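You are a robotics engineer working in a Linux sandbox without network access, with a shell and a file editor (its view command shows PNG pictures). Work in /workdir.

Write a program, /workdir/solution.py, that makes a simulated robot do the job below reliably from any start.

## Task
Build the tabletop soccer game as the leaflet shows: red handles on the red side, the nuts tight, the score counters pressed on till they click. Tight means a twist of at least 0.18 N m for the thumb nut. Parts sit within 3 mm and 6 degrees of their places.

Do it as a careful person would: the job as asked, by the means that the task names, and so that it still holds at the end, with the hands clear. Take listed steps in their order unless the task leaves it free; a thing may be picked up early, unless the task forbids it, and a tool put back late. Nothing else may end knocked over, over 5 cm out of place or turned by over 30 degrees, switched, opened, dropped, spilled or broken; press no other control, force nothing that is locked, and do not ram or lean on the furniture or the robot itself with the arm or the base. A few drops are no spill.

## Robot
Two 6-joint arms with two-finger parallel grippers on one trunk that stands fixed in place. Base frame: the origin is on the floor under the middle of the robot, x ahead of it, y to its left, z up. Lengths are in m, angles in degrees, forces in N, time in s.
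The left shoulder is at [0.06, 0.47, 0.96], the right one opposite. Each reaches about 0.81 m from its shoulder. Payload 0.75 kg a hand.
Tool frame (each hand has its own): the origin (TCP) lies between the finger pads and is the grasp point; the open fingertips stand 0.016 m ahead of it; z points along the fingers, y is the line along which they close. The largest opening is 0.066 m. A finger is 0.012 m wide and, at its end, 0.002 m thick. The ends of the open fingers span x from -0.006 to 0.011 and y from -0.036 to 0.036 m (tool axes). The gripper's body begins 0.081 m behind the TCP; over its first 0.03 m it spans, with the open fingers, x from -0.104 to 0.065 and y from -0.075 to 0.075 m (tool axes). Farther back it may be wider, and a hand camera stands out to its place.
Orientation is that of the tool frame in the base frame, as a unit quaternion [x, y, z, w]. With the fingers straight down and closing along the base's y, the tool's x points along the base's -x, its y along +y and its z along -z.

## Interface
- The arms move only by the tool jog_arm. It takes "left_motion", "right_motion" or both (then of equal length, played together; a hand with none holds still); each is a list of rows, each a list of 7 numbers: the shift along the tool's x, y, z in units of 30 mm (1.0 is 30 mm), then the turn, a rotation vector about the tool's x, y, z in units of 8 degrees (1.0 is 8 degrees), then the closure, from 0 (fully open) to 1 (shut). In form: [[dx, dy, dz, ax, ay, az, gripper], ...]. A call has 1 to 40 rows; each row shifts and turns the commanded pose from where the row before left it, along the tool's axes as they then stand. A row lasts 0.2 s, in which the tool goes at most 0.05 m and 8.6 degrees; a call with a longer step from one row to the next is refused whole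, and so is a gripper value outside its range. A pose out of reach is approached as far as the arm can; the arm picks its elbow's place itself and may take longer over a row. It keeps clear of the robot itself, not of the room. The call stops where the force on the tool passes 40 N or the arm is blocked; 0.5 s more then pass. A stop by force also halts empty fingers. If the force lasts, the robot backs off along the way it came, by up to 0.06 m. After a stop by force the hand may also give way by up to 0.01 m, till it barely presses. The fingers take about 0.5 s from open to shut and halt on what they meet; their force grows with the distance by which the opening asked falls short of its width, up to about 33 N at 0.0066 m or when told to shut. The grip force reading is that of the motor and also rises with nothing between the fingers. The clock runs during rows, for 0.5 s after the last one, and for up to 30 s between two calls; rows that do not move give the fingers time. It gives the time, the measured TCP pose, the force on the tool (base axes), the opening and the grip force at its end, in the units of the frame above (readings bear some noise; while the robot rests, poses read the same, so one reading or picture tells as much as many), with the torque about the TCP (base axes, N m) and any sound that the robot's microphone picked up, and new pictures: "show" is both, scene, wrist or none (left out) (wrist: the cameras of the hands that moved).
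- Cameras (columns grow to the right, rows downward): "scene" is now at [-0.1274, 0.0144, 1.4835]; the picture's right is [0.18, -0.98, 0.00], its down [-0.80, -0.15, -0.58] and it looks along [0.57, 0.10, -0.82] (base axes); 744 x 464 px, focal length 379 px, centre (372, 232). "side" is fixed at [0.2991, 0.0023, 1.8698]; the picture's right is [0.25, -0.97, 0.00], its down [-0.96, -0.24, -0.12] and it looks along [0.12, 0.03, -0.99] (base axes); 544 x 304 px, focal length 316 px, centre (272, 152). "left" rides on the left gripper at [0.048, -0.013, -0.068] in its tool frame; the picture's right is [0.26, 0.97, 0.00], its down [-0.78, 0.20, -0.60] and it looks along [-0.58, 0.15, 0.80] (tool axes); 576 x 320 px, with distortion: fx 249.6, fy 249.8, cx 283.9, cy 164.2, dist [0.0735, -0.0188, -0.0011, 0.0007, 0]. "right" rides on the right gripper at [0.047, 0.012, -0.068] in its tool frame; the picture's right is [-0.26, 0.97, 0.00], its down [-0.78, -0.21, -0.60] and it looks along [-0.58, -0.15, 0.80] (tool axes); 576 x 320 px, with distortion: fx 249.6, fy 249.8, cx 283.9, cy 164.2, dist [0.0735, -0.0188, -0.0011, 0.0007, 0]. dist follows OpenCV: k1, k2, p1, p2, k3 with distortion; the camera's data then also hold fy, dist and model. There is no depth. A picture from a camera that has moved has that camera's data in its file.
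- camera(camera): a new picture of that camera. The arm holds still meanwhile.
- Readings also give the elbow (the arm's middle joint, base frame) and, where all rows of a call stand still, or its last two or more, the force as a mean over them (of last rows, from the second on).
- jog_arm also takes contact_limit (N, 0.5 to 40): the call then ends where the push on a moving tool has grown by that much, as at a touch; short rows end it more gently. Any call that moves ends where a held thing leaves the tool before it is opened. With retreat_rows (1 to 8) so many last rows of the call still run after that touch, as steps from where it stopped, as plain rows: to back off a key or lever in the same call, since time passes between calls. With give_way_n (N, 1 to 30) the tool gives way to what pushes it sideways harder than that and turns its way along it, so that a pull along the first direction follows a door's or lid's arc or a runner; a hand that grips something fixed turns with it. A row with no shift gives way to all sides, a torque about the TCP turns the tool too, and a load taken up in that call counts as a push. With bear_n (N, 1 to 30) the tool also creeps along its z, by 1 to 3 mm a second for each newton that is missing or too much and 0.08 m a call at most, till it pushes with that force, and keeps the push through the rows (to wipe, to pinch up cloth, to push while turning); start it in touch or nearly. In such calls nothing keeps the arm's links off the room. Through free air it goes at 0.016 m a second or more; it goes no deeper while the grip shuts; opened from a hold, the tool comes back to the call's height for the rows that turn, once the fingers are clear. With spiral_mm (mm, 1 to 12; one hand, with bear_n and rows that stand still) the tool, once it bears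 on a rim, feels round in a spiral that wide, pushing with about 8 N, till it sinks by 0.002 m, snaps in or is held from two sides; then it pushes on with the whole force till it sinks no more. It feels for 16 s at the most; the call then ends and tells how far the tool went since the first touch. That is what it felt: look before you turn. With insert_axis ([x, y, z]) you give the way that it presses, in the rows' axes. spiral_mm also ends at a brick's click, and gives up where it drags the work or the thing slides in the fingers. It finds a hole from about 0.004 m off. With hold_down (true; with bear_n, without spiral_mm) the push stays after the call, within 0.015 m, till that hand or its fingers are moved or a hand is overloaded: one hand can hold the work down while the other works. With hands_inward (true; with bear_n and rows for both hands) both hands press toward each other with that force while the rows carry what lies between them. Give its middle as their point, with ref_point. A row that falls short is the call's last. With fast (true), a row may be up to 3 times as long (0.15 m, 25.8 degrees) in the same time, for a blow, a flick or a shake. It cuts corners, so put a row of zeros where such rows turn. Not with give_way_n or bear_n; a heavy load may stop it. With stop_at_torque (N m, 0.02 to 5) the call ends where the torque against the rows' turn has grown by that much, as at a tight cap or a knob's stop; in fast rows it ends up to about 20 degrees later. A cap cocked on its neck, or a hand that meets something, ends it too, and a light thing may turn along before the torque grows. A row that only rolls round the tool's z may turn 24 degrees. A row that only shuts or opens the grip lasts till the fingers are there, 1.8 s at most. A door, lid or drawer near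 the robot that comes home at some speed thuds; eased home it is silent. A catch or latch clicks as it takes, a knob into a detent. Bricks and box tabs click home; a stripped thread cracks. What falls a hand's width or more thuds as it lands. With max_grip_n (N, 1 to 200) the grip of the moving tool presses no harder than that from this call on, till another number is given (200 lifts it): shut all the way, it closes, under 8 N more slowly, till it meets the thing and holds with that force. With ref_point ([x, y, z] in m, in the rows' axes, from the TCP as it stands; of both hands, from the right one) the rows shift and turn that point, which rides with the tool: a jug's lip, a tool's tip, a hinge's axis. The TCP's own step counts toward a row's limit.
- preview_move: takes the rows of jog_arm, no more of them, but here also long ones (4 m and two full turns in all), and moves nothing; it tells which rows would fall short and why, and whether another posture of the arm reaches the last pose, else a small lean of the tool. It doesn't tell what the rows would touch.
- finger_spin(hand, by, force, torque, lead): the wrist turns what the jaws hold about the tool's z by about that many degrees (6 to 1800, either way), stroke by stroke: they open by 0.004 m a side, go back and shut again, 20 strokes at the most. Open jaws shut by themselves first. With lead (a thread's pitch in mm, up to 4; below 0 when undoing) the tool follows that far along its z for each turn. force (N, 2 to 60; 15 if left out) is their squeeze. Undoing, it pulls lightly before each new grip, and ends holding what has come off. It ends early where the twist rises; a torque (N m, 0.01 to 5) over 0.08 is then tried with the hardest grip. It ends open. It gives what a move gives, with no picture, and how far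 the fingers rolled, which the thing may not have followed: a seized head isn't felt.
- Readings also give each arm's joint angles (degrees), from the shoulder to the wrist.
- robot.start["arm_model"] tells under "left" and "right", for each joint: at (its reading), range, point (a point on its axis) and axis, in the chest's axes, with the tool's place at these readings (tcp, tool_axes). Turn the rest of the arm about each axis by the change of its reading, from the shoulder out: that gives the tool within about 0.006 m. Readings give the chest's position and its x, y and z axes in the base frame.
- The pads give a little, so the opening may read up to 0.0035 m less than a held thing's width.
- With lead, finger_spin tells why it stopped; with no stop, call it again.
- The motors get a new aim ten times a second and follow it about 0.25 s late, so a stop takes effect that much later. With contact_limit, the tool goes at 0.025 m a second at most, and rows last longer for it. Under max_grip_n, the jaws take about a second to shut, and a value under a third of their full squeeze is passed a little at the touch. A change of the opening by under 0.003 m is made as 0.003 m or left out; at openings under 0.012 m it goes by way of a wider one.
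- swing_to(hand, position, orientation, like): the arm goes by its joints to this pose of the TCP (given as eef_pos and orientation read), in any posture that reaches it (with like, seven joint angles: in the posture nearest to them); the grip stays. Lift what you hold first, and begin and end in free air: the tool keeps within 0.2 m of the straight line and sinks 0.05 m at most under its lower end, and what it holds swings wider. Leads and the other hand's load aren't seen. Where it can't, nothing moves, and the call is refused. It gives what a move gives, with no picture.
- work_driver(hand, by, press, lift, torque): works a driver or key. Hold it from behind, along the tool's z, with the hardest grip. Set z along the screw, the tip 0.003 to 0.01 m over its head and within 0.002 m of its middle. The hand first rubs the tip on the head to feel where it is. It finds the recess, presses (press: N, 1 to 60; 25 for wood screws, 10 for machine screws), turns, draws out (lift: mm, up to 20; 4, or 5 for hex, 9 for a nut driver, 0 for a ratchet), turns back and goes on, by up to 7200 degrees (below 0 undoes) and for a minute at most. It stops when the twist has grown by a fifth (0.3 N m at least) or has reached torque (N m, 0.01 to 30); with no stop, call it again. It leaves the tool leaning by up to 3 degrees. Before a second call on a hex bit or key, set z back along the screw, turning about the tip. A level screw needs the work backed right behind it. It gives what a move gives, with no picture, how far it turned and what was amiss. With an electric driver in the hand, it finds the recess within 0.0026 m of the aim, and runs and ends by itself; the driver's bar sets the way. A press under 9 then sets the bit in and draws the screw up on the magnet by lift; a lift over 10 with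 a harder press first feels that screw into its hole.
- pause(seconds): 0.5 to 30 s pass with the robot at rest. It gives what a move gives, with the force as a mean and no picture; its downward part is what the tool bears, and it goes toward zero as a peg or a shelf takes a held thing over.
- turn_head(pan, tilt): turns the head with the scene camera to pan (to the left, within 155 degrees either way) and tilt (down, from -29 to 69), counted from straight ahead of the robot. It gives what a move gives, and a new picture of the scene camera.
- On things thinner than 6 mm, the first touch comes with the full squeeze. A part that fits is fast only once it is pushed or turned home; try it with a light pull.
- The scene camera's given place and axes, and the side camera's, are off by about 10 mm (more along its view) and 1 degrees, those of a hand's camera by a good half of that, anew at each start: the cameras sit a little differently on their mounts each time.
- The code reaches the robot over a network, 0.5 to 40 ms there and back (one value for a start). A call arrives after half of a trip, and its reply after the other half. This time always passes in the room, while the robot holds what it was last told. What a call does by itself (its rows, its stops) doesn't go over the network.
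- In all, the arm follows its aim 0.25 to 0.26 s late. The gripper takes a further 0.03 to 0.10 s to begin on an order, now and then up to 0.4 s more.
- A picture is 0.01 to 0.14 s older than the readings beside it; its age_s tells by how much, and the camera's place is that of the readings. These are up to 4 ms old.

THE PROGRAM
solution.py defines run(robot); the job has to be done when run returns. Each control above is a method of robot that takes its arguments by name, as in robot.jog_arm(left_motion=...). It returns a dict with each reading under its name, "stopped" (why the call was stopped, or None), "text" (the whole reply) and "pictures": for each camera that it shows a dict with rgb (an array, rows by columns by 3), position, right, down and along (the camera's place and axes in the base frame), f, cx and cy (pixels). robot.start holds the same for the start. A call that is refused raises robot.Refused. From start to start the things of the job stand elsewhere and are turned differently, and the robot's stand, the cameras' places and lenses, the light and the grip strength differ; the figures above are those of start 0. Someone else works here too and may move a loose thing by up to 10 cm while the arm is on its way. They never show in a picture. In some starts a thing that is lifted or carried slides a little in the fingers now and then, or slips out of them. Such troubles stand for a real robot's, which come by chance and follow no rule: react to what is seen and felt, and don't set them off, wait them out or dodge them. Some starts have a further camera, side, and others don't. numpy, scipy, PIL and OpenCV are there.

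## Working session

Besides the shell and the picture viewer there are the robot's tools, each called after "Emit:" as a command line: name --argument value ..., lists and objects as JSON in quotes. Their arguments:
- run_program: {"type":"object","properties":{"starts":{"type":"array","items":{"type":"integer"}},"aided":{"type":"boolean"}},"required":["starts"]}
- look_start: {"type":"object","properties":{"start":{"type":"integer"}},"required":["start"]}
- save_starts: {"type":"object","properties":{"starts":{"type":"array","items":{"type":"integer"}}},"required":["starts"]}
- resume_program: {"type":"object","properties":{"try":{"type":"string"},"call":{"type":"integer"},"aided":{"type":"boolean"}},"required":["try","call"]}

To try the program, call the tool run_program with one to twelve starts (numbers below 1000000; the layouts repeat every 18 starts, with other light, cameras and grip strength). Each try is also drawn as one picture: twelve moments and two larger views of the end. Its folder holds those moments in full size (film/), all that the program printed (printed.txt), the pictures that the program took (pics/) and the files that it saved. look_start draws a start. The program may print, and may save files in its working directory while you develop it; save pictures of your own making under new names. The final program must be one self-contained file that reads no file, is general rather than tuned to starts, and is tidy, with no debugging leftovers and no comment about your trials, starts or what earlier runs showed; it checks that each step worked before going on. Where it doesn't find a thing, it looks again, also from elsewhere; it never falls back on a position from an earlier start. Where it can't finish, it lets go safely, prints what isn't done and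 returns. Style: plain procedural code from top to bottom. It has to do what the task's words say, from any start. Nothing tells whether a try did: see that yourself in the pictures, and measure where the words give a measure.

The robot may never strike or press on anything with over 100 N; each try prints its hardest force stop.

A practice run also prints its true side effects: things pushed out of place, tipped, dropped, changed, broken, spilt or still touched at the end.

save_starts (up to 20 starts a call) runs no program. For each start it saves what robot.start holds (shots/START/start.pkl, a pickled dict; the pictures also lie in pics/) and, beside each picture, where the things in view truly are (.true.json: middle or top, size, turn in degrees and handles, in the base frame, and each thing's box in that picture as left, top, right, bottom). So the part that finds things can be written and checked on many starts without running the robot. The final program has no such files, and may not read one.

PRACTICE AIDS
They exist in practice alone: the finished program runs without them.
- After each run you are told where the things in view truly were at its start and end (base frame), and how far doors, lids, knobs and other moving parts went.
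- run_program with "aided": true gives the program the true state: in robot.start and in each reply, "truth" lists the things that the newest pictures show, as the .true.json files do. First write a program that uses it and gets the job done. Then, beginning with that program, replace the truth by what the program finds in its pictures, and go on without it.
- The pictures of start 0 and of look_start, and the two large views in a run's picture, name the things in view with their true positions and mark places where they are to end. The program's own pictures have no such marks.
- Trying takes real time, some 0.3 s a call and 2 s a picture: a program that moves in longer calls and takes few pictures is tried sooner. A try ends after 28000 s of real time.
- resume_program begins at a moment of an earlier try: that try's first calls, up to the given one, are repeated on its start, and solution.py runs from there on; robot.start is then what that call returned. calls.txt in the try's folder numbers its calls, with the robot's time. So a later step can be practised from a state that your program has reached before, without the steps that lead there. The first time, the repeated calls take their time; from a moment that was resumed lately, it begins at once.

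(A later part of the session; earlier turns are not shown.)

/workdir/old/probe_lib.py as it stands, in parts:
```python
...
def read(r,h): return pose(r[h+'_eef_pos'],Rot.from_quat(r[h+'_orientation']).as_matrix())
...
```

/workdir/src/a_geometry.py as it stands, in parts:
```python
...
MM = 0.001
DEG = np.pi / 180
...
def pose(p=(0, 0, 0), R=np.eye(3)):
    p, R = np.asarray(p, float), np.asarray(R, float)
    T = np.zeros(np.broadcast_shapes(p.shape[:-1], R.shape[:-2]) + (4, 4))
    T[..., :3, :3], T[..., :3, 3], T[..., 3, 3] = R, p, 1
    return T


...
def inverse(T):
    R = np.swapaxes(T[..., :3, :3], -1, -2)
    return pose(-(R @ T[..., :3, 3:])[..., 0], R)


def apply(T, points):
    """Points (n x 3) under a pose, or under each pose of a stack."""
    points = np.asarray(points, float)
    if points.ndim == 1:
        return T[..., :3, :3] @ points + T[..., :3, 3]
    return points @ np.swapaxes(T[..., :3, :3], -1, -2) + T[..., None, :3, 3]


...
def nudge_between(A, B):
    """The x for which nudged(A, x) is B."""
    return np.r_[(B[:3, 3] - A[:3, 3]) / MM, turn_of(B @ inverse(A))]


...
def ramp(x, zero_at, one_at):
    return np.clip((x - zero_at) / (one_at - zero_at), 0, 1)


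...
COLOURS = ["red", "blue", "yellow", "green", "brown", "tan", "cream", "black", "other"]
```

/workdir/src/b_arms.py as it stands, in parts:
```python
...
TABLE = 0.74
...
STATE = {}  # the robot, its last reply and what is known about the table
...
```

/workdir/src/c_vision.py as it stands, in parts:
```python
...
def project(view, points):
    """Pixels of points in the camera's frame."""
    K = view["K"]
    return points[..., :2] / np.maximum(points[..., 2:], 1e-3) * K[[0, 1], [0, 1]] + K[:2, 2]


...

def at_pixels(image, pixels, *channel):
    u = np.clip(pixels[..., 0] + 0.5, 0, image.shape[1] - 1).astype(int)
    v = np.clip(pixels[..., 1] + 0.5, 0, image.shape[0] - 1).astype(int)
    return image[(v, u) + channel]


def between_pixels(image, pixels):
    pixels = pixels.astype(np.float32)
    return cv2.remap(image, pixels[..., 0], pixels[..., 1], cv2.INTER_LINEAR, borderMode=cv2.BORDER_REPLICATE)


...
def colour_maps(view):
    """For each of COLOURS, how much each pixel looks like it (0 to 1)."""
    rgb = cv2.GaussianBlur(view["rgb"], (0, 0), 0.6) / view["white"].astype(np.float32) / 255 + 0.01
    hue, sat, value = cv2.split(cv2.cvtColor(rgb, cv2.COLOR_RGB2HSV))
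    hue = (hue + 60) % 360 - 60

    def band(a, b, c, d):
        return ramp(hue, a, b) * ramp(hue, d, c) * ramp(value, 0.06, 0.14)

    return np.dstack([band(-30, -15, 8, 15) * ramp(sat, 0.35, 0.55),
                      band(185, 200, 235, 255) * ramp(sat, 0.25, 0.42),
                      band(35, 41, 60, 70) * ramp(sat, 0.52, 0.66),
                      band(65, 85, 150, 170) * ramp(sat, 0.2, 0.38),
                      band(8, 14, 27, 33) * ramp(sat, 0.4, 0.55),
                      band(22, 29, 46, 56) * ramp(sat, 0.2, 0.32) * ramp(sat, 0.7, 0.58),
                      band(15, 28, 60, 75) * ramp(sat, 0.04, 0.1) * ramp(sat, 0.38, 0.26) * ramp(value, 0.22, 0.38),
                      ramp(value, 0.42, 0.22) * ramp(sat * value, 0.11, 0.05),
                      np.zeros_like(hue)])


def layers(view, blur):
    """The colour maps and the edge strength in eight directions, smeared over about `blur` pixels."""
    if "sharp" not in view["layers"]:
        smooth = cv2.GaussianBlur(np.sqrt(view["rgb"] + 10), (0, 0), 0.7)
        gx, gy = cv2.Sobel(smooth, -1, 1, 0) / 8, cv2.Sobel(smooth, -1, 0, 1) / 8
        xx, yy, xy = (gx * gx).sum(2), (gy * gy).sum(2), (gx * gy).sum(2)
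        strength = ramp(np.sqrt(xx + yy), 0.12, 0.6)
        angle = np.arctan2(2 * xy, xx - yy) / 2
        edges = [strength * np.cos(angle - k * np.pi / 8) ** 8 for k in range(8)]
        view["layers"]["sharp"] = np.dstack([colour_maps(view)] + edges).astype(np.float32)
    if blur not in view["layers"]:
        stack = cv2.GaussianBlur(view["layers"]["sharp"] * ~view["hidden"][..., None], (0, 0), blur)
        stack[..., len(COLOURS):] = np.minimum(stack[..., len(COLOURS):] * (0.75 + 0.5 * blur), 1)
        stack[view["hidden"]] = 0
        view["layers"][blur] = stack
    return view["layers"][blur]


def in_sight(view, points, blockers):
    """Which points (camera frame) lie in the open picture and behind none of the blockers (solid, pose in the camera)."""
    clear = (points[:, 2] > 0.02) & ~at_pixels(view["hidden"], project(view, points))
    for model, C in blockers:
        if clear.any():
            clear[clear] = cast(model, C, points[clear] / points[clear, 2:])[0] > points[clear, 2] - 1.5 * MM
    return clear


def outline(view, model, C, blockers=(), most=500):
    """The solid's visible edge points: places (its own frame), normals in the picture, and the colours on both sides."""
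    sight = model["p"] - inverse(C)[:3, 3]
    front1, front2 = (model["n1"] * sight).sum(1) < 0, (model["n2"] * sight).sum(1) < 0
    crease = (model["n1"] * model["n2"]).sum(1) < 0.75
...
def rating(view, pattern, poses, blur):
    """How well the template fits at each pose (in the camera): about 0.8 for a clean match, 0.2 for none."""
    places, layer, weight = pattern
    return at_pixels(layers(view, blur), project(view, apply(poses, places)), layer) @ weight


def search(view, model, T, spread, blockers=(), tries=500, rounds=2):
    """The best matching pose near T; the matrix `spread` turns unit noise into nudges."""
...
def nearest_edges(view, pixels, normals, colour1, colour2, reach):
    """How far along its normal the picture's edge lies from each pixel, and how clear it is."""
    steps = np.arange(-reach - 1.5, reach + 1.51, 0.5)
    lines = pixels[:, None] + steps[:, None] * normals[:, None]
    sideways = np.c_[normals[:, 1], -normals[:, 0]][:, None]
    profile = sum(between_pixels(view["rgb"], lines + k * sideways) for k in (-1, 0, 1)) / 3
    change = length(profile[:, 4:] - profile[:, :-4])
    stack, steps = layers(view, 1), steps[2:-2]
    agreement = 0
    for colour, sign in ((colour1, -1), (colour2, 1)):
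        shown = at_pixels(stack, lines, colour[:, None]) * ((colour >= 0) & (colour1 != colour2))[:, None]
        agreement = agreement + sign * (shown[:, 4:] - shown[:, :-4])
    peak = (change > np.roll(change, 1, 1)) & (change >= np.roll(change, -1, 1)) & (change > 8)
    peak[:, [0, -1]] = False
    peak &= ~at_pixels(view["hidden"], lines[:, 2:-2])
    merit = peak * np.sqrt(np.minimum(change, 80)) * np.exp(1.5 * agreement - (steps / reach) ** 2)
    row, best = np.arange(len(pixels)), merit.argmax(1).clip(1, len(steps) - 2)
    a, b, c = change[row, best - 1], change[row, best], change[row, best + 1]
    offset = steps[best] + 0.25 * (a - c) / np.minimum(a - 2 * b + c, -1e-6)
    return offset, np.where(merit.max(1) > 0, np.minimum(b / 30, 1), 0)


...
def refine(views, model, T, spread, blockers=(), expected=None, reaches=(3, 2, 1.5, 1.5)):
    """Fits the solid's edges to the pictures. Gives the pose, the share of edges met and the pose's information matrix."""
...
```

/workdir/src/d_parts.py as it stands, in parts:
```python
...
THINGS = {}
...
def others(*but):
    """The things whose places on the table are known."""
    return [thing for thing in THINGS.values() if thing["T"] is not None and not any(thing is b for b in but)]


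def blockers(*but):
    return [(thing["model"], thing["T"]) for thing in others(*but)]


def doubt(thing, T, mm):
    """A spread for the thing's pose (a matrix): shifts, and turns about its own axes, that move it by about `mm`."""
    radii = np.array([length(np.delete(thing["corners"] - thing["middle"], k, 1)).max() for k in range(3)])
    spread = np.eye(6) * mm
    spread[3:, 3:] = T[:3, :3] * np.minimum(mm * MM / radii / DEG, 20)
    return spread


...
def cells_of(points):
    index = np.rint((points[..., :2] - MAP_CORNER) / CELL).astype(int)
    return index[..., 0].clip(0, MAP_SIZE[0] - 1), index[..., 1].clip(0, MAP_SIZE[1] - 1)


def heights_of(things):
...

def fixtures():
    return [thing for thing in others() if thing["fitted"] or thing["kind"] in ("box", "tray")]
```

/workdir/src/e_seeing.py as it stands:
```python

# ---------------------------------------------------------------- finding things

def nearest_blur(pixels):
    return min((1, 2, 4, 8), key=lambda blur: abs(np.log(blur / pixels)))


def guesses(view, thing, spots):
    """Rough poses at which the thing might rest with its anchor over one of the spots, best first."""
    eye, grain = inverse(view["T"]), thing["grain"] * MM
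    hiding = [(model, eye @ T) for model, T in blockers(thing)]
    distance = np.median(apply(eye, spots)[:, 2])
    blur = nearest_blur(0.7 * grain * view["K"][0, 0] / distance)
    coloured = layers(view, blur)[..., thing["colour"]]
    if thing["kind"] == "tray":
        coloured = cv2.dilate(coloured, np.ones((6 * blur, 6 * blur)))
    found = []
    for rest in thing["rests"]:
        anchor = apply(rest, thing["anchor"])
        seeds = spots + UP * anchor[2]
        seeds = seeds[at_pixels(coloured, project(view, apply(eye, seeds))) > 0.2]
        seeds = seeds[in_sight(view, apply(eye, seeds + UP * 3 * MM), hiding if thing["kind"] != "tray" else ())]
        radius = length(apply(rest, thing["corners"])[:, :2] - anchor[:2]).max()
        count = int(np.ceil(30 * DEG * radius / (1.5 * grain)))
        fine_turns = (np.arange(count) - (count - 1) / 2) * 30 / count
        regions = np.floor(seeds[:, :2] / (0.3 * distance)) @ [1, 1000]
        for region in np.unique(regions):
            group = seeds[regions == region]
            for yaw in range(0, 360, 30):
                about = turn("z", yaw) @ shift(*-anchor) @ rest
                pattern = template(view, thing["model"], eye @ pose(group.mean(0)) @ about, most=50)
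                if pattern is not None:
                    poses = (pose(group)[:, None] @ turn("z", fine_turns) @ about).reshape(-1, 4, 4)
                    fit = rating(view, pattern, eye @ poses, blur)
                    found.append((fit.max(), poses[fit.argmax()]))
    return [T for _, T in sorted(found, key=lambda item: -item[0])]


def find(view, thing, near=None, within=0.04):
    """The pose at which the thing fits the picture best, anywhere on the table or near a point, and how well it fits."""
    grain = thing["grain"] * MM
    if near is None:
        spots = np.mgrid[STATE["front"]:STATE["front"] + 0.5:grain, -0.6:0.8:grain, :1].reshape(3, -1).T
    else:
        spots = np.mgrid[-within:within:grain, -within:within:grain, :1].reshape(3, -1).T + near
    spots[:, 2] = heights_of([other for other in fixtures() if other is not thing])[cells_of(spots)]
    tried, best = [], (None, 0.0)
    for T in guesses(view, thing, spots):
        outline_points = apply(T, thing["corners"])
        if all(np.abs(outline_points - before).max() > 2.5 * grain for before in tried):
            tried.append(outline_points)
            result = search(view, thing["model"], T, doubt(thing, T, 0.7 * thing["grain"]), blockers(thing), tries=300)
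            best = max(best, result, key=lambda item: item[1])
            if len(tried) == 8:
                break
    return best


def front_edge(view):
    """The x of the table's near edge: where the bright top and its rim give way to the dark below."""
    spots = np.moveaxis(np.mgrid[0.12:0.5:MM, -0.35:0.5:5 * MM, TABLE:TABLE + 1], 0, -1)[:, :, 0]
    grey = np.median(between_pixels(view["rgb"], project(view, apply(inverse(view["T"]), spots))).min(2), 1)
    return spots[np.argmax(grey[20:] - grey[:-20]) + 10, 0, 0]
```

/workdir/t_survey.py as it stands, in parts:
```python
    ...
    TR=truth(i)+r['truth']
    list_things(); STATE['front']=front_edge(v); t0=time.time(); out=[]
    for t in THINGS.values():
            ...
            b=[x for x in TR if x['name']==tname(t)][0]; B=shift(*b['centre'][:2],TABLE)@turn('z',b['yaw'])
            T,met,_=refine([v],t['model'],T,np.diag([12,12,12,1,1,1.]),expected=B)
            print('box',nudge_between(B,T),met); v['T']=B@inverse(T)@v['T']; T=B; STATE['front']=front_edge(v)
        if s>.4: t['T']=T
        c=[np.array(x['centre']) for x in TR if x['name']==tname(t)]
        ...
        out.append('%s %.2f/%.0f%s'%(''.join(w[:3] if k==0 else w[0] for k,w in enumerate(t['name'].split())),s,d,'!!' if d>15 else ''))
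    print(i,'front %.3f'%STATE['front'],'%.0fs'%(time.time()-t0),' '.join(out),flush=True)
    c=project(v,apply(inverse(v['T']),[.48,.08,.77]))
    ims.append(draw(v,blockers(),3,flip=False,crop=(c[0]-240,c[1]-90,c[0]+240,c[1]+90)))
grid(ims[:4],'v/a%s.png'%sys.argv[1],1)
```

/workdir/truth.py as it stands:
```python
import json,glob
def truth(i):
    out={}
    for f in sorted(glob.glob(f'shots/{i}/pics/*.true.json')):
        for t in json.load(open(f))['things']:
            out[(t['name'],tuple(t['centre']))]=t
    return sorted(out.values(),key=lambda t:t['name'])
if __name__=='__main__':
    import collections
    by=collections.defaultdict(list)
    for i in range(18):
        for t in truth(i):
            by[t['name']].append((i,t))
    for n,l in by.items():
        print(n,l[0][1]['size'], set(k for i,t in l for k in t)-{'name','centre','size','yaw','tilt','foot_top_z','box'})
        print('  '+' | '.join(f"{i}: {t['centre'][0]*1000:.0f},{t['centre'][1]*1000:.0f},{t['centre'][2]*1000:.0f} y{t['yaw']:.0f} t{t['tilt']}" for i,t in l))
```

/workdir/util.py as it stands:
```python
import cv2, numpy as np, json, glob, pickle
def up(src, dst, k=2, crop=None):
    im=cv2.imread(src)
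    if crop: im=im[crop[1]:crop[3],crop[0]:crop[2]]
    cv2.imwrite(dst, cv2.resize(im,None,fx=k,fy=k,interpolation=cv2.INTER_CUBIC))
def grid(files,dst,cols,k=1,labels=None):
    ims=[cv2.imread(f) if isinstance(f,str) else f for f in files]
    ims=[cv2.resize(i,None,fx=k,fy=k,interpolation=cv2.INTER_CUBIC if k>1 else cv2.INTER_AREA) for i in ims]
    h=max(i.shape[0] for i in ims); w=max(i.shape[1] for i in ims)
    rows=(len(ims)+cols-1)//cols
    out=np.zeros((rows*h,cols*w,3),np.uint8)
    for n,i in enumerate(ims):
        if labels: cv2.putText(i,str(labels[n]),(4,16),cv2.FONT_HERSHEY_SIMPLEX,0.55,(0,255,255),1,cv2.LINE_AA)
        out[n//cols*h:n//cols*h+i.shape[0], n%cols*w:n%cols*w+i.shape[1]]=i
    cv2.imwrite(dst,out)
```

View /workdir/v/b.png

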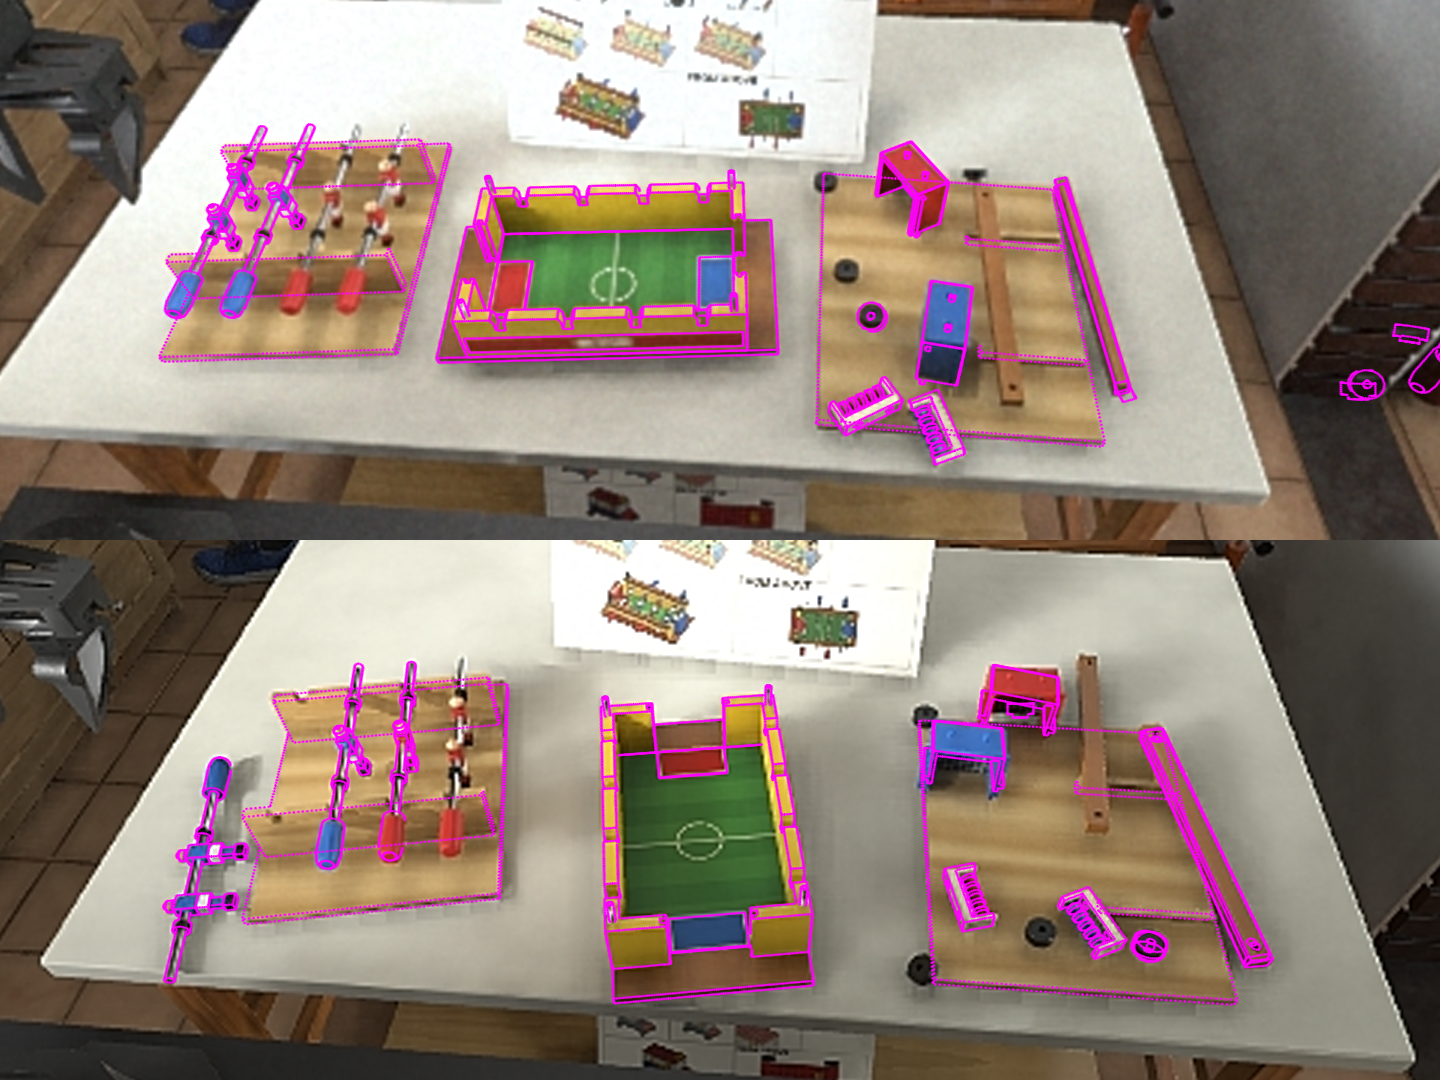

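```bash
cd /workdir && rm -f v/*.png && OMP_NUM_THREADS=1 python3 -m cProfile -s tottime t_survey.py 6 | head -30; ls -la --time-style=full-iso runs/011_start*/log.pkl | awk '{print $7,$9}'
```

```text
box [ 1.83  4.61  3.18 -0.47 -0.54  1.31] 0.8501945525291829
6 front 0.274 49s box 0.63/0 boa 0.67/4 rac 0.67/1 redg 0.69/4 blug 0.77/7 redsr 0.44/1115!! blusr 0.41/2 redkr 0.46/1176!! blukr 0.43/2 rai1 0.62/3 rai2 0.60/7 redc 0.48/6 bluc 0.51/2 nut1 0.56/12 nut2 0.54/454!! nut3 0.54/430!! nut4 0.58/433!!
         4539498 function calls (4523251 primitive calls) in 50.375 seconds

   Ordered by: internal time

   ncalls  tottime  percall  cumtime  percall filename:lineno(function)
    41290   18.259    0.000   18.259    0.000 c_vision.py:19(project)
    29947   10.298    0.000   10.357    0.000 a_geometry.py:41(apply)
    23692    6.392    0.000    8.969    0.000 c_vision.py:36(at_pixels)
    20243    2.411    0.000    4.864    0.000 a_geometry.py:123(cast)
    40486    1.514    0.000    1.514    0.000 {method 'reduceat' of 'numpy.ufunc' objects}
    47462    1.255    0.000    1.255    0.000 _methods.py:98(_clip)
   105701    1.200    0.000    1.200    0.000 {method 'astype' of 'numpy.ndarray' objects}
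     5984    0.864    0.000   37.384    0.006 c_vision.py:154(rating)
     5869    0.812    0.000    4.946    0.001 c_vision.py:104(outline)
     5848    0.696    0.000    7.684    0.001 c_vision.py:125(template)
   132388    0.671    0.000    0.671    0.000 {method 'reduce' of 'numpy.ufunc' objects}
       17    0.585    0.034   46.236    2.720 e_seeing.py:9(guesses)
    25961    0.366    0.000    0.366    0.000 {method 'argmax' of 'numpy.ndarray' objects}
    40979    0.354    0.000    0.466    0.000 c_vision.py:25(rays_of)
    12015    0.275    0.000    0.307    0.000 a_geometry.py:21(rotation)
    61335    0.235    0.000    0.567    0.000 a_geometry.py:14(pose)
    14021    0.216    0.000    0.286    0.000 _index_tricks_impl.py:344(__getitem__)
     6005    0.196    0.000    0.392    0.000 c_vision.py:77(layers)
    17641    0.163    0.000    2.655    0.000 c_vision.py:95(in_sight)
       17    0.142    0.008    0.489    0.029 a_geometry.py:97(solid)
    32127    0.137    0.000    0.446    0.000 a_geometry.py:36(inverse)
    11467    0.123    0.000    0.667    0.000 a_geometry.py:26(turn)
    67103    0.120    0.000    0.131    0.000 _stride_tricks_impl.py:413(_broadcast_shape)
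06:25:03.841740675 runs/011_start10/log.pkl
06:25:01.381274009 runs/011_start11/log.pkl
06:25:15.326401384 runs/011_start12/log.pkl
06:24:48.587773471 runs/011_start13/log.pkl
06:25:05.010088017 runs/011_start14/log.pkl
06:24:46.397661875 runs/011_start15/log.pkl
06:25:04.727460725 runs/011_start16/log.pkl
06:24:49.072545967 runs/011_start17/log.pkl
06:24:47.224822072 runs/011_start9/log.pkl
```

```bash
cd /workdir && python3 - <<'EOF'
s=open('/workdir/src/c_vision.py').read()
old=s[s.index('def layers(view, blur):'):s.index('def in_sight')]
new='''def layers(view, blur):
    """The colour maps and the edge strength in eight directions (0 to 255), smeared over about `blur` pixels."""
    if 0 not in view["layers"]:
        smooth = cv2.GaussianBlur(np.sqrt(view["rgb"] + 10), (0, 0), 0.7)
        gx, gy = cv2.Sobel(smooth, -1, 1, 0) / 8, cv2.Sobel(smooth, -1, 0, 1) / 8
        xx, yy, xy = (gx * gx).sum(2), (gy * gy).sum(2), (gx * gy).sum(2)
        strength = ramp(np.sqrt(xx + yy), 0.12, 0.6)
        angle = np.arctan2(2 * xy, xx - yy) / 2
        maps = colour_maps(view) + [strength * np.cos(angle - k * np.pi / 8) ** 8 for k in range(8)]
        view["layers"][0] = [(255 * layer).astype(np.uint8) for layer in maps]
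    if blur not in view["layers"]:
        shown = ~view["hidden"]
        gains = [1] * len(COLOURS) + [0.75 + 0.5 * blur] * 8
        view["layers"][blur] = np.array([cv2.convertScaleAbs(cv2.GaussianBlur(layer * shown, (0, 0), blur), alpha=gain) * shown
                                         for layer, gain in zip(view["layers"][0], gains)])
    return view["layers"][blur]


def without(view, things):
    """The view with these things' shapes left blank."""
    covered = np.zeros(view["hidden"].shape, np.uint8)
    for thing in things:
        for corners in thing["model"]["corners"]:
            points = apply(inverse(view["T"]) @ thing["T"], corners)
            if points[:, 2].min() > 0.02:
                cv2.fillConvexPoly(covered, cv2.convexHull(np.rint(project(view, points)).astype(np.int32)), 1)
    layers(view, 1)
    return dict(view, hidden=view["hidden"] | (covered > 0), layers={0: view["layers"][0]})


'''
s=s.replace(old,new)
s=s.replace('''def at_pixels(image, pixels, *channel):
    u = np.clip(pixels[..., 0] + 0.5, 0, image.shape[1] - 1).astype(int)
    v = np.clip(pixels[..., 1] + 0.5, 0, image.shape[0] - 1).astype(int)
    return image[(v, u) + channel]''','''def at_pixels(image, pixels, *layer):
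    u = np.clip(pixels[..., 0] + 0.5, 0, image.shape[-1] - 1).astype(int)
    v = np.clip(pixels[..., 1] + 0.5, 0, image.shape[-2] - 1).astype(int)
    return image[layer + (v, u)]''')
s=s.replace('''    return np.dstack([band(-30, -15, 8, 15) * ramp(sat, 0.35, 0.55),
''','''    return [band(-30, -15, 8, 15) * ramp(sat, 0.35, 0.55),
''').replace("np.zeros_like(hue)])","np.zeros_like(hue)]")
a=s.index("            band(185") if False else None
lines=s.split('\n'); 
for k,l in enumerate(lines):
    if l.startswith(' '*22) and any(x in l for x in ('band(','ramp(value, 0.42','zeros_like')): lines[k]=' '*12+l.strip()
s='\n'.join(lines)
s=s.replace('''    return at_pixels(layers(view, blur), project(view, apply(poses, places)), layer) @ weight''','''    stack = layers(view, blur)
    _, rows, columns = stack.shape
    lenses = ((view["K"] + [[0, 0, 0.5], [0, 0, 0.5], [0, 0, 0]]) @ poses[:, :3]).astype(np.float32)
    points = np.vstack([places.T, np.ones(len(places))]).astype(np.float32)
    fits = []
    for part in np.array_split(lenses, len(lenses) // 200 + 1):
        depth = np.maximum(part[:, 2] @ points, 1e-3)
        u = (part[:, 0] @ points / depth).clip(0, columns - 1).astype(np.int32)
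        v = (part[:, 1] @ points / depth).clip(0, rows - 1).astype(np.int32)
        fits.append(stack.take(v * columns + u + (layer * rows * columns).astype(np.int32)) @ weight.astype(np.float32))
    return np.concatenate(fits) / 255''')
s=s.replace('''shown = at_pixels(stack, lines, colour[:, None]) * ((''','''shown = at_pixels(stack, lines, colour[:, None]) / 255 * ((''')
open('/workdir/src/c_vision.py','w').write(s)

s=open('/workdir/src/e_seeing.py').read()
s=s.replace('''    hiding = [(model, eye @ T) for model, T in blockers(thing)]
''','''    hiding = [(other["model"], eye @ other["T"]) for other in fixtures(thing)]
''').replace('layers(view, blur)[..., thing["colour"]]','layers(view, blur)[thing["colour"]]').replace("seeds))) > 0.2]","seeds))) > 64]")
s=s.replace('''    for rest in thing["rests"]:''','''    for rank, rest in enumerate(thing["rests"]):''').replace("found.append((fit.max(), poses[fit.argmax()]))","found.append((fit.max(), poses[fit.argmax()], 0.03 * (rank > 0)))")
s=s.replace("return [T for _, T in sorted(found, key=lambda item: -item[0])]","return [(T, handicap) for _, T, handicap in sorted(found, key=lambda item: item[2] - item[0])]")
s=s.replace('''np.mgrid[STATE["front"]:STATE["front"] + 0.5:grain, -0.6:0.8:grain, :1]''','''np.mgrid[STATE["front"]:STATE["front"] + 0.5:grain, STATE["right"]:STATE["left"]:grain, :1]''')
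s=s.replace('''    spots[:, 2] = heights_of([other for other in fixtures() if other is not thing])[cells_of(spots)]
''','''    spots[:, 2] = heights_of(fixtures(thing))[cells_of(spots)]
    view = without(view, loose(thing))
''').replace("for T in guesses(","for T, handicap in guesses(").replace('''            result = search(view, thing["model"], T, doubt(thing, T, 0.7 * thing["grain"]), blockers(thing), tries=300)
            best = max(best, result, key=lambda item: item[1])''','''            T, fit = search(view, thing["model"], T, doubt(thing, T, 0.7 * thing["grain"]), blockers(fixtures(thing)), tries=300)
            best = max(best, (T, fit - handicap), key=lambda item: item[1])''')
s=s[:s.index('def front_edge')]+'''def find_table(view):
    """Notes the table's near and side edges, where the bright top gives way to the dark below."""
    spots = np.moveaxis(np.mgrid[0.1:0.7:2 * MM, -0.9:1.1:2 * MM, TABLE:TABLE + 1], 0, -1)[:, :, 0]
    grey = np.log(10 + between_pixels(view["rgb"], project(view, apply(inverse(view["T"]), spots))).min(2))
    ahead = np.median(grey[:, 275:700], 1)
    front = np.argmax((ahead[10:] - ahead[:-10])[:190]) + 5
    across = np.median(grey[front + 10:front + 110], 0)
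    rise = across[10:] - across[:-10]
    STATE.update(front=spots[front, 0, 0] + TABLE_RIM, right=spots[0, np.argmax(rise[:330]) + 5, 1],
                 left=spots[0, np.argmin(rise[700:]) + 705, 1])
'''
s=s.replace("# ---------------------------------------------------------------- finding things\n","# ---------------------------------------------------------------- finding things\n\nTABLE_RIM = 12 * MM\n\n")
open('/workdir/src/e_seeing.py','w').write(s)

s=open('/workdir/src/d_parts.py').read()
s=s.replace('''def blockers(*but):
    return [(thing["model"], thing["T"]) for thing in others(*but)]
''','''def is_fixture(thing):
    return thing["fitted"] or thing["kind"] in ("box", "tray")


def fixtures(*but):
    return [thing for thing in others(*but) if is_fixture(thing)]


def loose(*but):
    return [thing for thing in others(*but) if not is_fixture(thing)]


def blockers(things):
    return [(thing["model"], thing["T"]) for thing in things]
''')
s=s[:s.rindex('\n\ndef fixtures():')]
open('/workdir/src/d_parts.py','w').write(s)
s=open('t_survey.py').read()
s=s.replace("STATE['front']=front_edge(v)","find_table(v)").replace("blockers()","blockers(others())").replace("if s>.4:","if s>.35:").replace("'front %.3f'%STATE['front']","'front %.3f %.2f %.2f'%(STATE['front'],STATE['right'],STATE['left'])").replace("print('box',nudge_between(B,T),met); ","")
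open('t_survey.py','w').write(s)
EOF
export OMP_NUM_THREADS=1; python3 t_survey.py 0 1 2 3 4 5 6 7 8 > /tmp/a & python3 t_survey.py 9 10 11 12 13 14 15 16 17 > /tmp/b; wait; cat /tmp/a /tmp/b
```

```text
0 front 0.334 -0.53 0.69 8s box 0.73/0 boa 0.72/3 rac 0.70/1 redg 0.70/2 blug 0.76/1 redsr 0.40/4 blusr 0.45/5 redkr 0.43/5 blukr 0.49/7 rai1 0.74/11 rai2 0.67/13 redc 0.49/2 bluc 0.46/0 nut1 0.71/1 nut2 0.63/2 nut3 0.60/4 nut4 0.55/111!!
1 front 0.182 -0.53 0.58 9s box 0.67/0 boa 0.51/149!! rac 0.60/61!! redg 0.69/109!! blug 0.65/132!! redsr 0.37/81!! blusr 0.36/68!! redkr 0.39/77!! blukr 0.45/70!! rai1 0.62/130!! rai2 0.58/399!! redc 0.39/111!! bluc 0.56/112!! nut1 0.63/58!! nut2 0.60/112!! nut3 0.58/120!! nut4 0.53/39!!
2 front 0.284 -0.51 0.67 8s box 0.72/0 boa 0.68/-1 rac 0.73/2 redg 0.71/38!! blug 0.75/4 redsr 0.39/4 blusr 0.46/8 redkr 0.42/1 blukr 0.47/3 rai1 0.60/9 rai2 0.45/536!! redc 0.56/9 bluc 0.49/11 nut1 0.66/2 nut2 0.71/6 nut3 0.68/9 nut4 0.57/9
3 front 0.286 -0.56 0.63 8s box 0.66/0 boa 0.60/2 rac 0.64/5 redg 0.70/5 blug 0.79/2 redsr 0.38/7 blusr 0.44/3 redkr 0.42/2 blukr 0.49/5 rai1 0.60/6 rai2 0.54/6 redc 0.43/5 bluc 0.43/3 nut1 0.70/3 nut2 0.69/1 nut3 0.65/1 nut4 0.57/206!!
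4 front 0.284 -0.57 0.63 6s box 0.62/0 boa 0.68/3 rac 0.66/3 redg 0.77/5 blug 0.79/7 redsr 0.37/4 blusr 0.41/7 redkr 0.37/1 blukr 0.41/7 rai1 0.66/14 rai2 0.54/11 redc 0.40/347!! bluc 0.54/2 nut1 0.54/3 nut2 0.53/2 nut3 0.52/2 nut4 0.51/1
5 front 0.248 -0.47 0.74 7s box 0.67/0 boa 0.68/3 rac 0.65/2 redg 0.75/5 blug 0.80/3 redsr 0.43/1 blusr 0.46/4 redkr 0.45/2 blukr 0.51/2 rai1 0.67/8 rai2 0.64/4 redc 0.49/5 bluc 0.54/2 nut1 0.65/6 nut2 0.65/6 nut3 0.64/3 nut4 0.61/7
6 front 0.286 -0.43 0.77 7s box 0.63/0 boa 0.67/4 rac 0.67/7 redg 0.70/8 blug 0.76/1 redsr 0.36/4 blusr 0.40/7 redkr 0.37/1 blukr 0.42/6 rai1 0.59/4 rai2 0.56/3 redc 0.46/3 bluc 0.48/1 nut1 0.48/9 nut2 0.55/4 nut3 0.49/4 nut4 0.45/803!!
7 front 0.246 -0.48 0.73 10s box 0.66/0 boa 0.66/6 rac 0.67/3 redg 0.70/2 blug 0.83/5 redsr 0.42/2 blusr 0.42/7 redkr 0.44/2 blukr 0.46/8 rai1 0.65/12 rai2 0.60/14 redc 0.59/10 bluc 0.55/4 nut1 0.68/4 nut2 0.66/8 nut3 0.65/7 nut4 0.61/4
8 front 0.282 -0.57 0.62 9s box 0.70/0 boa 0.67/1 rac 0.67/2 redg 0.78/5 blug 0.77/2 redsr 0.44/10 blusr 0.48/6 redkr 0.48/3 blukr 0.52/4 rai1 0.70/9 rai2 0.62/4 redc 0.64/2 bluc 0.53/2 nut1 0.71/3 nut2 0.71/1 nut3 0.68/1 nut4 0.67/0
9 front 0.332 -0.47 0.72 8s box 0.64/0 boa 0.64/2 rac 0.65/1 redg 0.79/10 blug 0.79/10 redsr 0.37/3 blusr 0.42/2 redkr 0.39/4 blukr 0.42/2 rai1 0.73/9 rai2 0.58/6 redc 0.44/3 bluc 0.52/6 nut1 0.62/8 nut2 0.60/3 nut3 0.59/3 nut4 0.58/5
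10 front 0.332 -0.56 0.62 10s box 0.63/0 boa 0.62/3 rac 0.67/5 redg 0.81/1 blug 0.75/30!! redsr 0.40/5 blusr 0.46/15!! redkr 0.44/8 blukr 0.47/4 rai1 0.70/12 rai2 0.59/9 redc 0.59/3 bluc 0.55/6 nut1 0.67/2 nut2 0.67/1 nut3 0.61/3 nut4 0.55/69!!
11 front 0.296 -0.60 0.59 8s box 0.66/0 boa 0.66/53!! rac 0.66/58!! redg 0.68/52!! blug 0.76/53!! redsr 0.36/59!! blusr 0.41/57!! redkr 0.39/56!! blukr 0.43/56!! rai1 0.73/54!! rai2 0.65/50!! redc 0.38/54!! bluc 0.50/56!! nut1 0.71/55!! nut2 0.59/51!! nut3 0.58/49!! nut4 0.56/49!!
12 front 0.284 -0.57 0.63 8s box 0.70/0 boa 0.65/-1 rac 0.65/6 redg 0.67/15 blug 0.78/2 redsr 0.39/6 blusr 0.39/1 redkr 0.40/4 blukr 0.46/1 rai1 0.71/11 rai2 0.63/15 redc 0.54/2 bluc 0.50/1 nut1 0.70/6 nut2 0.69/7 nut3 0.66/5 nut4 0.59/5
13 front 0.332 -0.51 0.67 7s box 0.63/0 boa 0.63/3 rac 0.67/13 redg 0.79/2 blug 0.80/1 redsr 0.38/10 blusr 0.44/10 redkr 0.40/12 blukr 0.46/9 rai1 0.72/5 rai2 0.58/1 redc 0.43/3 bluc 0.54/5 nut1 0.64/6 nut2 0.60/3 nut3 0.58/4 nut4 0.57/3
14 front 0.248 -0.51 0.67 9s box 0.68/0 boa 0.66/3 rac 0.63/4 redg 0.70/8 blug 0.81/4 redsr 0.40/3 blusr 0.39/8 redkr 0.43/47!! blukr 0.44/36!! rai1 0.67/16!! rai2 0.60/12 redc 0.42/2 bluc 0.52/6 nut1 0.67/3 nut2 0.61/6 nut3 0.60/2 nut4 0.60/1
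15 front 0.282 -0.56 0.62 8s box 0.71/0 boa 0.67/12 rac 0.66/4 redg 0.79/13 blug 0.80/11 redsr 0.44/2 blusr 0.44/7 redkr 0.42/3 blukr 0.47/4 rai1 0.70/16!! rai2 0.63/15 redc 0.57/8 bluc 0.55/4 nut1 0.70/5 nut2 0.68/7 nut3 0.64/7 nut4 0.63/8
16 front 0.236 -0.53 0.68 12s box 0.60/0 boa 0.69/6 rac 0.64/6 redg 0.67/10 blug 0.75/5 redsr 0.37/12 blusr 0.42/9 redkr 0.43/10 blukr 0.47/12 rai1 0.70/7 rai2 0.66/15!! redc 0.47/11 bluc 0.45/4 nut1 0.72/4 nut2 0.69/3 nut3 0.69/3 nut4 0.66/0
17 front 0.238 -0.51 0.67 11s box 0.65/0 boa 0.57/-1 rac 0.61/5 redg 0.67/19!! blug 0.77/9 redsr 0.41/9 blusr 0.42/11 redkr 0.46/10 blukr 0.47/6 rai1 0.65/2 rai2 0.54/3 redc 0.41/6 bluc 0.46/13 nut1 0.67/7 nut2 0.66/5 nut3 0.62/0 nut4 0.46/314!!
```

```bash
cd /workdir && rm -f v/*.png && cat >> src/e_seeing.py <<'EOF'


def aim_scene_camera(view):
    """Corrects the scene camera's given pose by the box, whose pose the hands' cameras have measured."""
    box = THINGS["box"]
    spread = np.diag([8, 8, 8, 0.8, 0.8, 0.8])
    spread[:3, 3:] = np.cross(np.eye(3), box["T"][:3, 3] - view["T"][:3, 3]).T * 0.8 * DEG / MM
    seen, _ = find(view, box, box["T"][:3, 3], 0.06)
    seen, _ = search(view, box["model"], pose(seen[:3, 3], box["T"][:3, :3]), spread / 4)
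    seen, met, _ = refine([view], box["model"], seen, spread, expected=box["T"])
    view["T"] = box["T"] @ inverse(seen) @ view["T"]
    return met
EOF
python3 - <<'EOF'
s=open('/workdir/t_survey.py').read()
a=s.index("            T,met,_=refine"); b=s.index("        if s>.35")
s=s[:a]+"            T0=v['T']; e=nudge_between(B,T); t['T']=T=B; met=aim_scene_camera(v); find_table(v); out.append(str(e[[0,1,5]].round())+str(nudge_between(T0,v['T']).round(1))+'%.2f'%met)\n"+s[b:]
open('/workdir/t_survey.py','w').write(s)
EOF
export OMP_NUM_THREADS=1; python3 t_survey.py 1 17 > /tmp/a & python3 t_survey.py 11 3 15 14 > /tmp/b; wait; cat /tmp/a /tmp/b; python3 -c "
from util import *
a=cv2.imread('v/a1.png'); b=cv2.imread('v/a11.png')
cv2.imwrite('v/b.png',np.vstack([a[:1080],b[:540]]))"
```

```text
1 front 0.222 -0.56 0.63 9s [  5.  -8. 179.][-1.2 -0.7 10.9  0.4  0.2  0.4]0.84 box 0.67/0 boa 0.67/4 rac 0.66/3 redg 0.72/2 blug 0.84/8 redsr 0.38/3 blusr 0.40/1 redkr 0.42/8 blukr 0.46/3 rai1 0.69/7 rai2 0.64/8 redc 0.42/319!! bluc 0.57/3 nut1 0.66/2 nut2 0.66/3 nut3 0.65/4 nut4 0.54/6
17 front 0.238 -0.53 0.67 13s [32. 14.  2.][  7.4  -1.7 -12.8  -0.6   1.3  -0.1]0.81 box 0.65/0 boa 0.56/-1 rac 0.61/1 redg 0.65/30!! blug 0.80/3 redsr 0.42/11 blusr 0.42/6 redkr 0.45/5 blukr 0.47/6 rai1 0.65/6 rai2 0.56/11 redc 0.43/6 bluc 0.48/3 nut1 0.68/7 nut2 0.66/8 nut3 0.62/1 nut4 0.50/360!!
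11 front 0.294 -0.56 0.64 8s [  -1.   23. -178.][ 3.6 -0.   0.5 -0.4 -0.1 -1.7]0.90 box 0.66/0 boa 0.67/2 rac 0.67/5 redg 0.71/5 blug 0.80/6 redsr 0.38/6 blusr 0.42/7 redkr 0.40/6 blukr 0.45/6 rai1 0.72/9 rai2 0.66/4 redc 0.38/2 bluc 0.51/4 nut1 0.70/4 nut2 0.61/2 nut3 0.60/2 nut4 0.57/1
3 front 0.286 -0.56 0.63 9s [-1.  1. -0.][-5.5  1.3  8.   0.1 -0.9 -0.1]0.82 box 0.66/0 boa 0.60/7 rac 0.65/5 redg 0.69/7 blug 0.79/8 redsr 0.40/12 blusr 0.45/2 redkr 0.42/8 blukr 0.49/6 rai1 0.60/13 rai2 0.54/12 redc 0.45/3 bluc 0.43/9 nut1 0.70/10 nut2 0.71/5 nut3 0.66/1 nut4 0.57/205!!
15 front 0.282 -0.56 0.62 9s [-8.  3.  1.][-0.1 -1.7  0.4  0.1 -0.5 -0.2]0.89 box 0.71/0 boa 0.69/5 rac 0.66/3 redg 0.79/4 blug 0.78/4 redsr 0.43/2 blusr 0.44/5 redkr 0.43/3 blukr 0.47/5 rai1 0.70/9 rai2 0.61/1 redc 0.53/7 bluc 0.56/10 nut1 0.68/8 nut2 0.67/6 nut3 0.63/8 nut4 0.63/5
14 front 0.248 -0.51 0.67 9s [7. 0. 0.][ 10.9   1.1 -17.6  -0.3   0.7   0.2]0.84 box 0.68/0 boa 0.66/1 rac 0.63/6 redg 0.70/5 blug 0.82/5 redsr 0.39/7 blusr 0.40/6 redkr 0.43/6 blukr 0.42/8 rai1 0.66/9 rai2 0.60/7 redc 0.42/2 bluc 0.51/5 nut1 0.67/3 nut2 0.62/1 nut3 0.62/9 nut4 0.56/3
```

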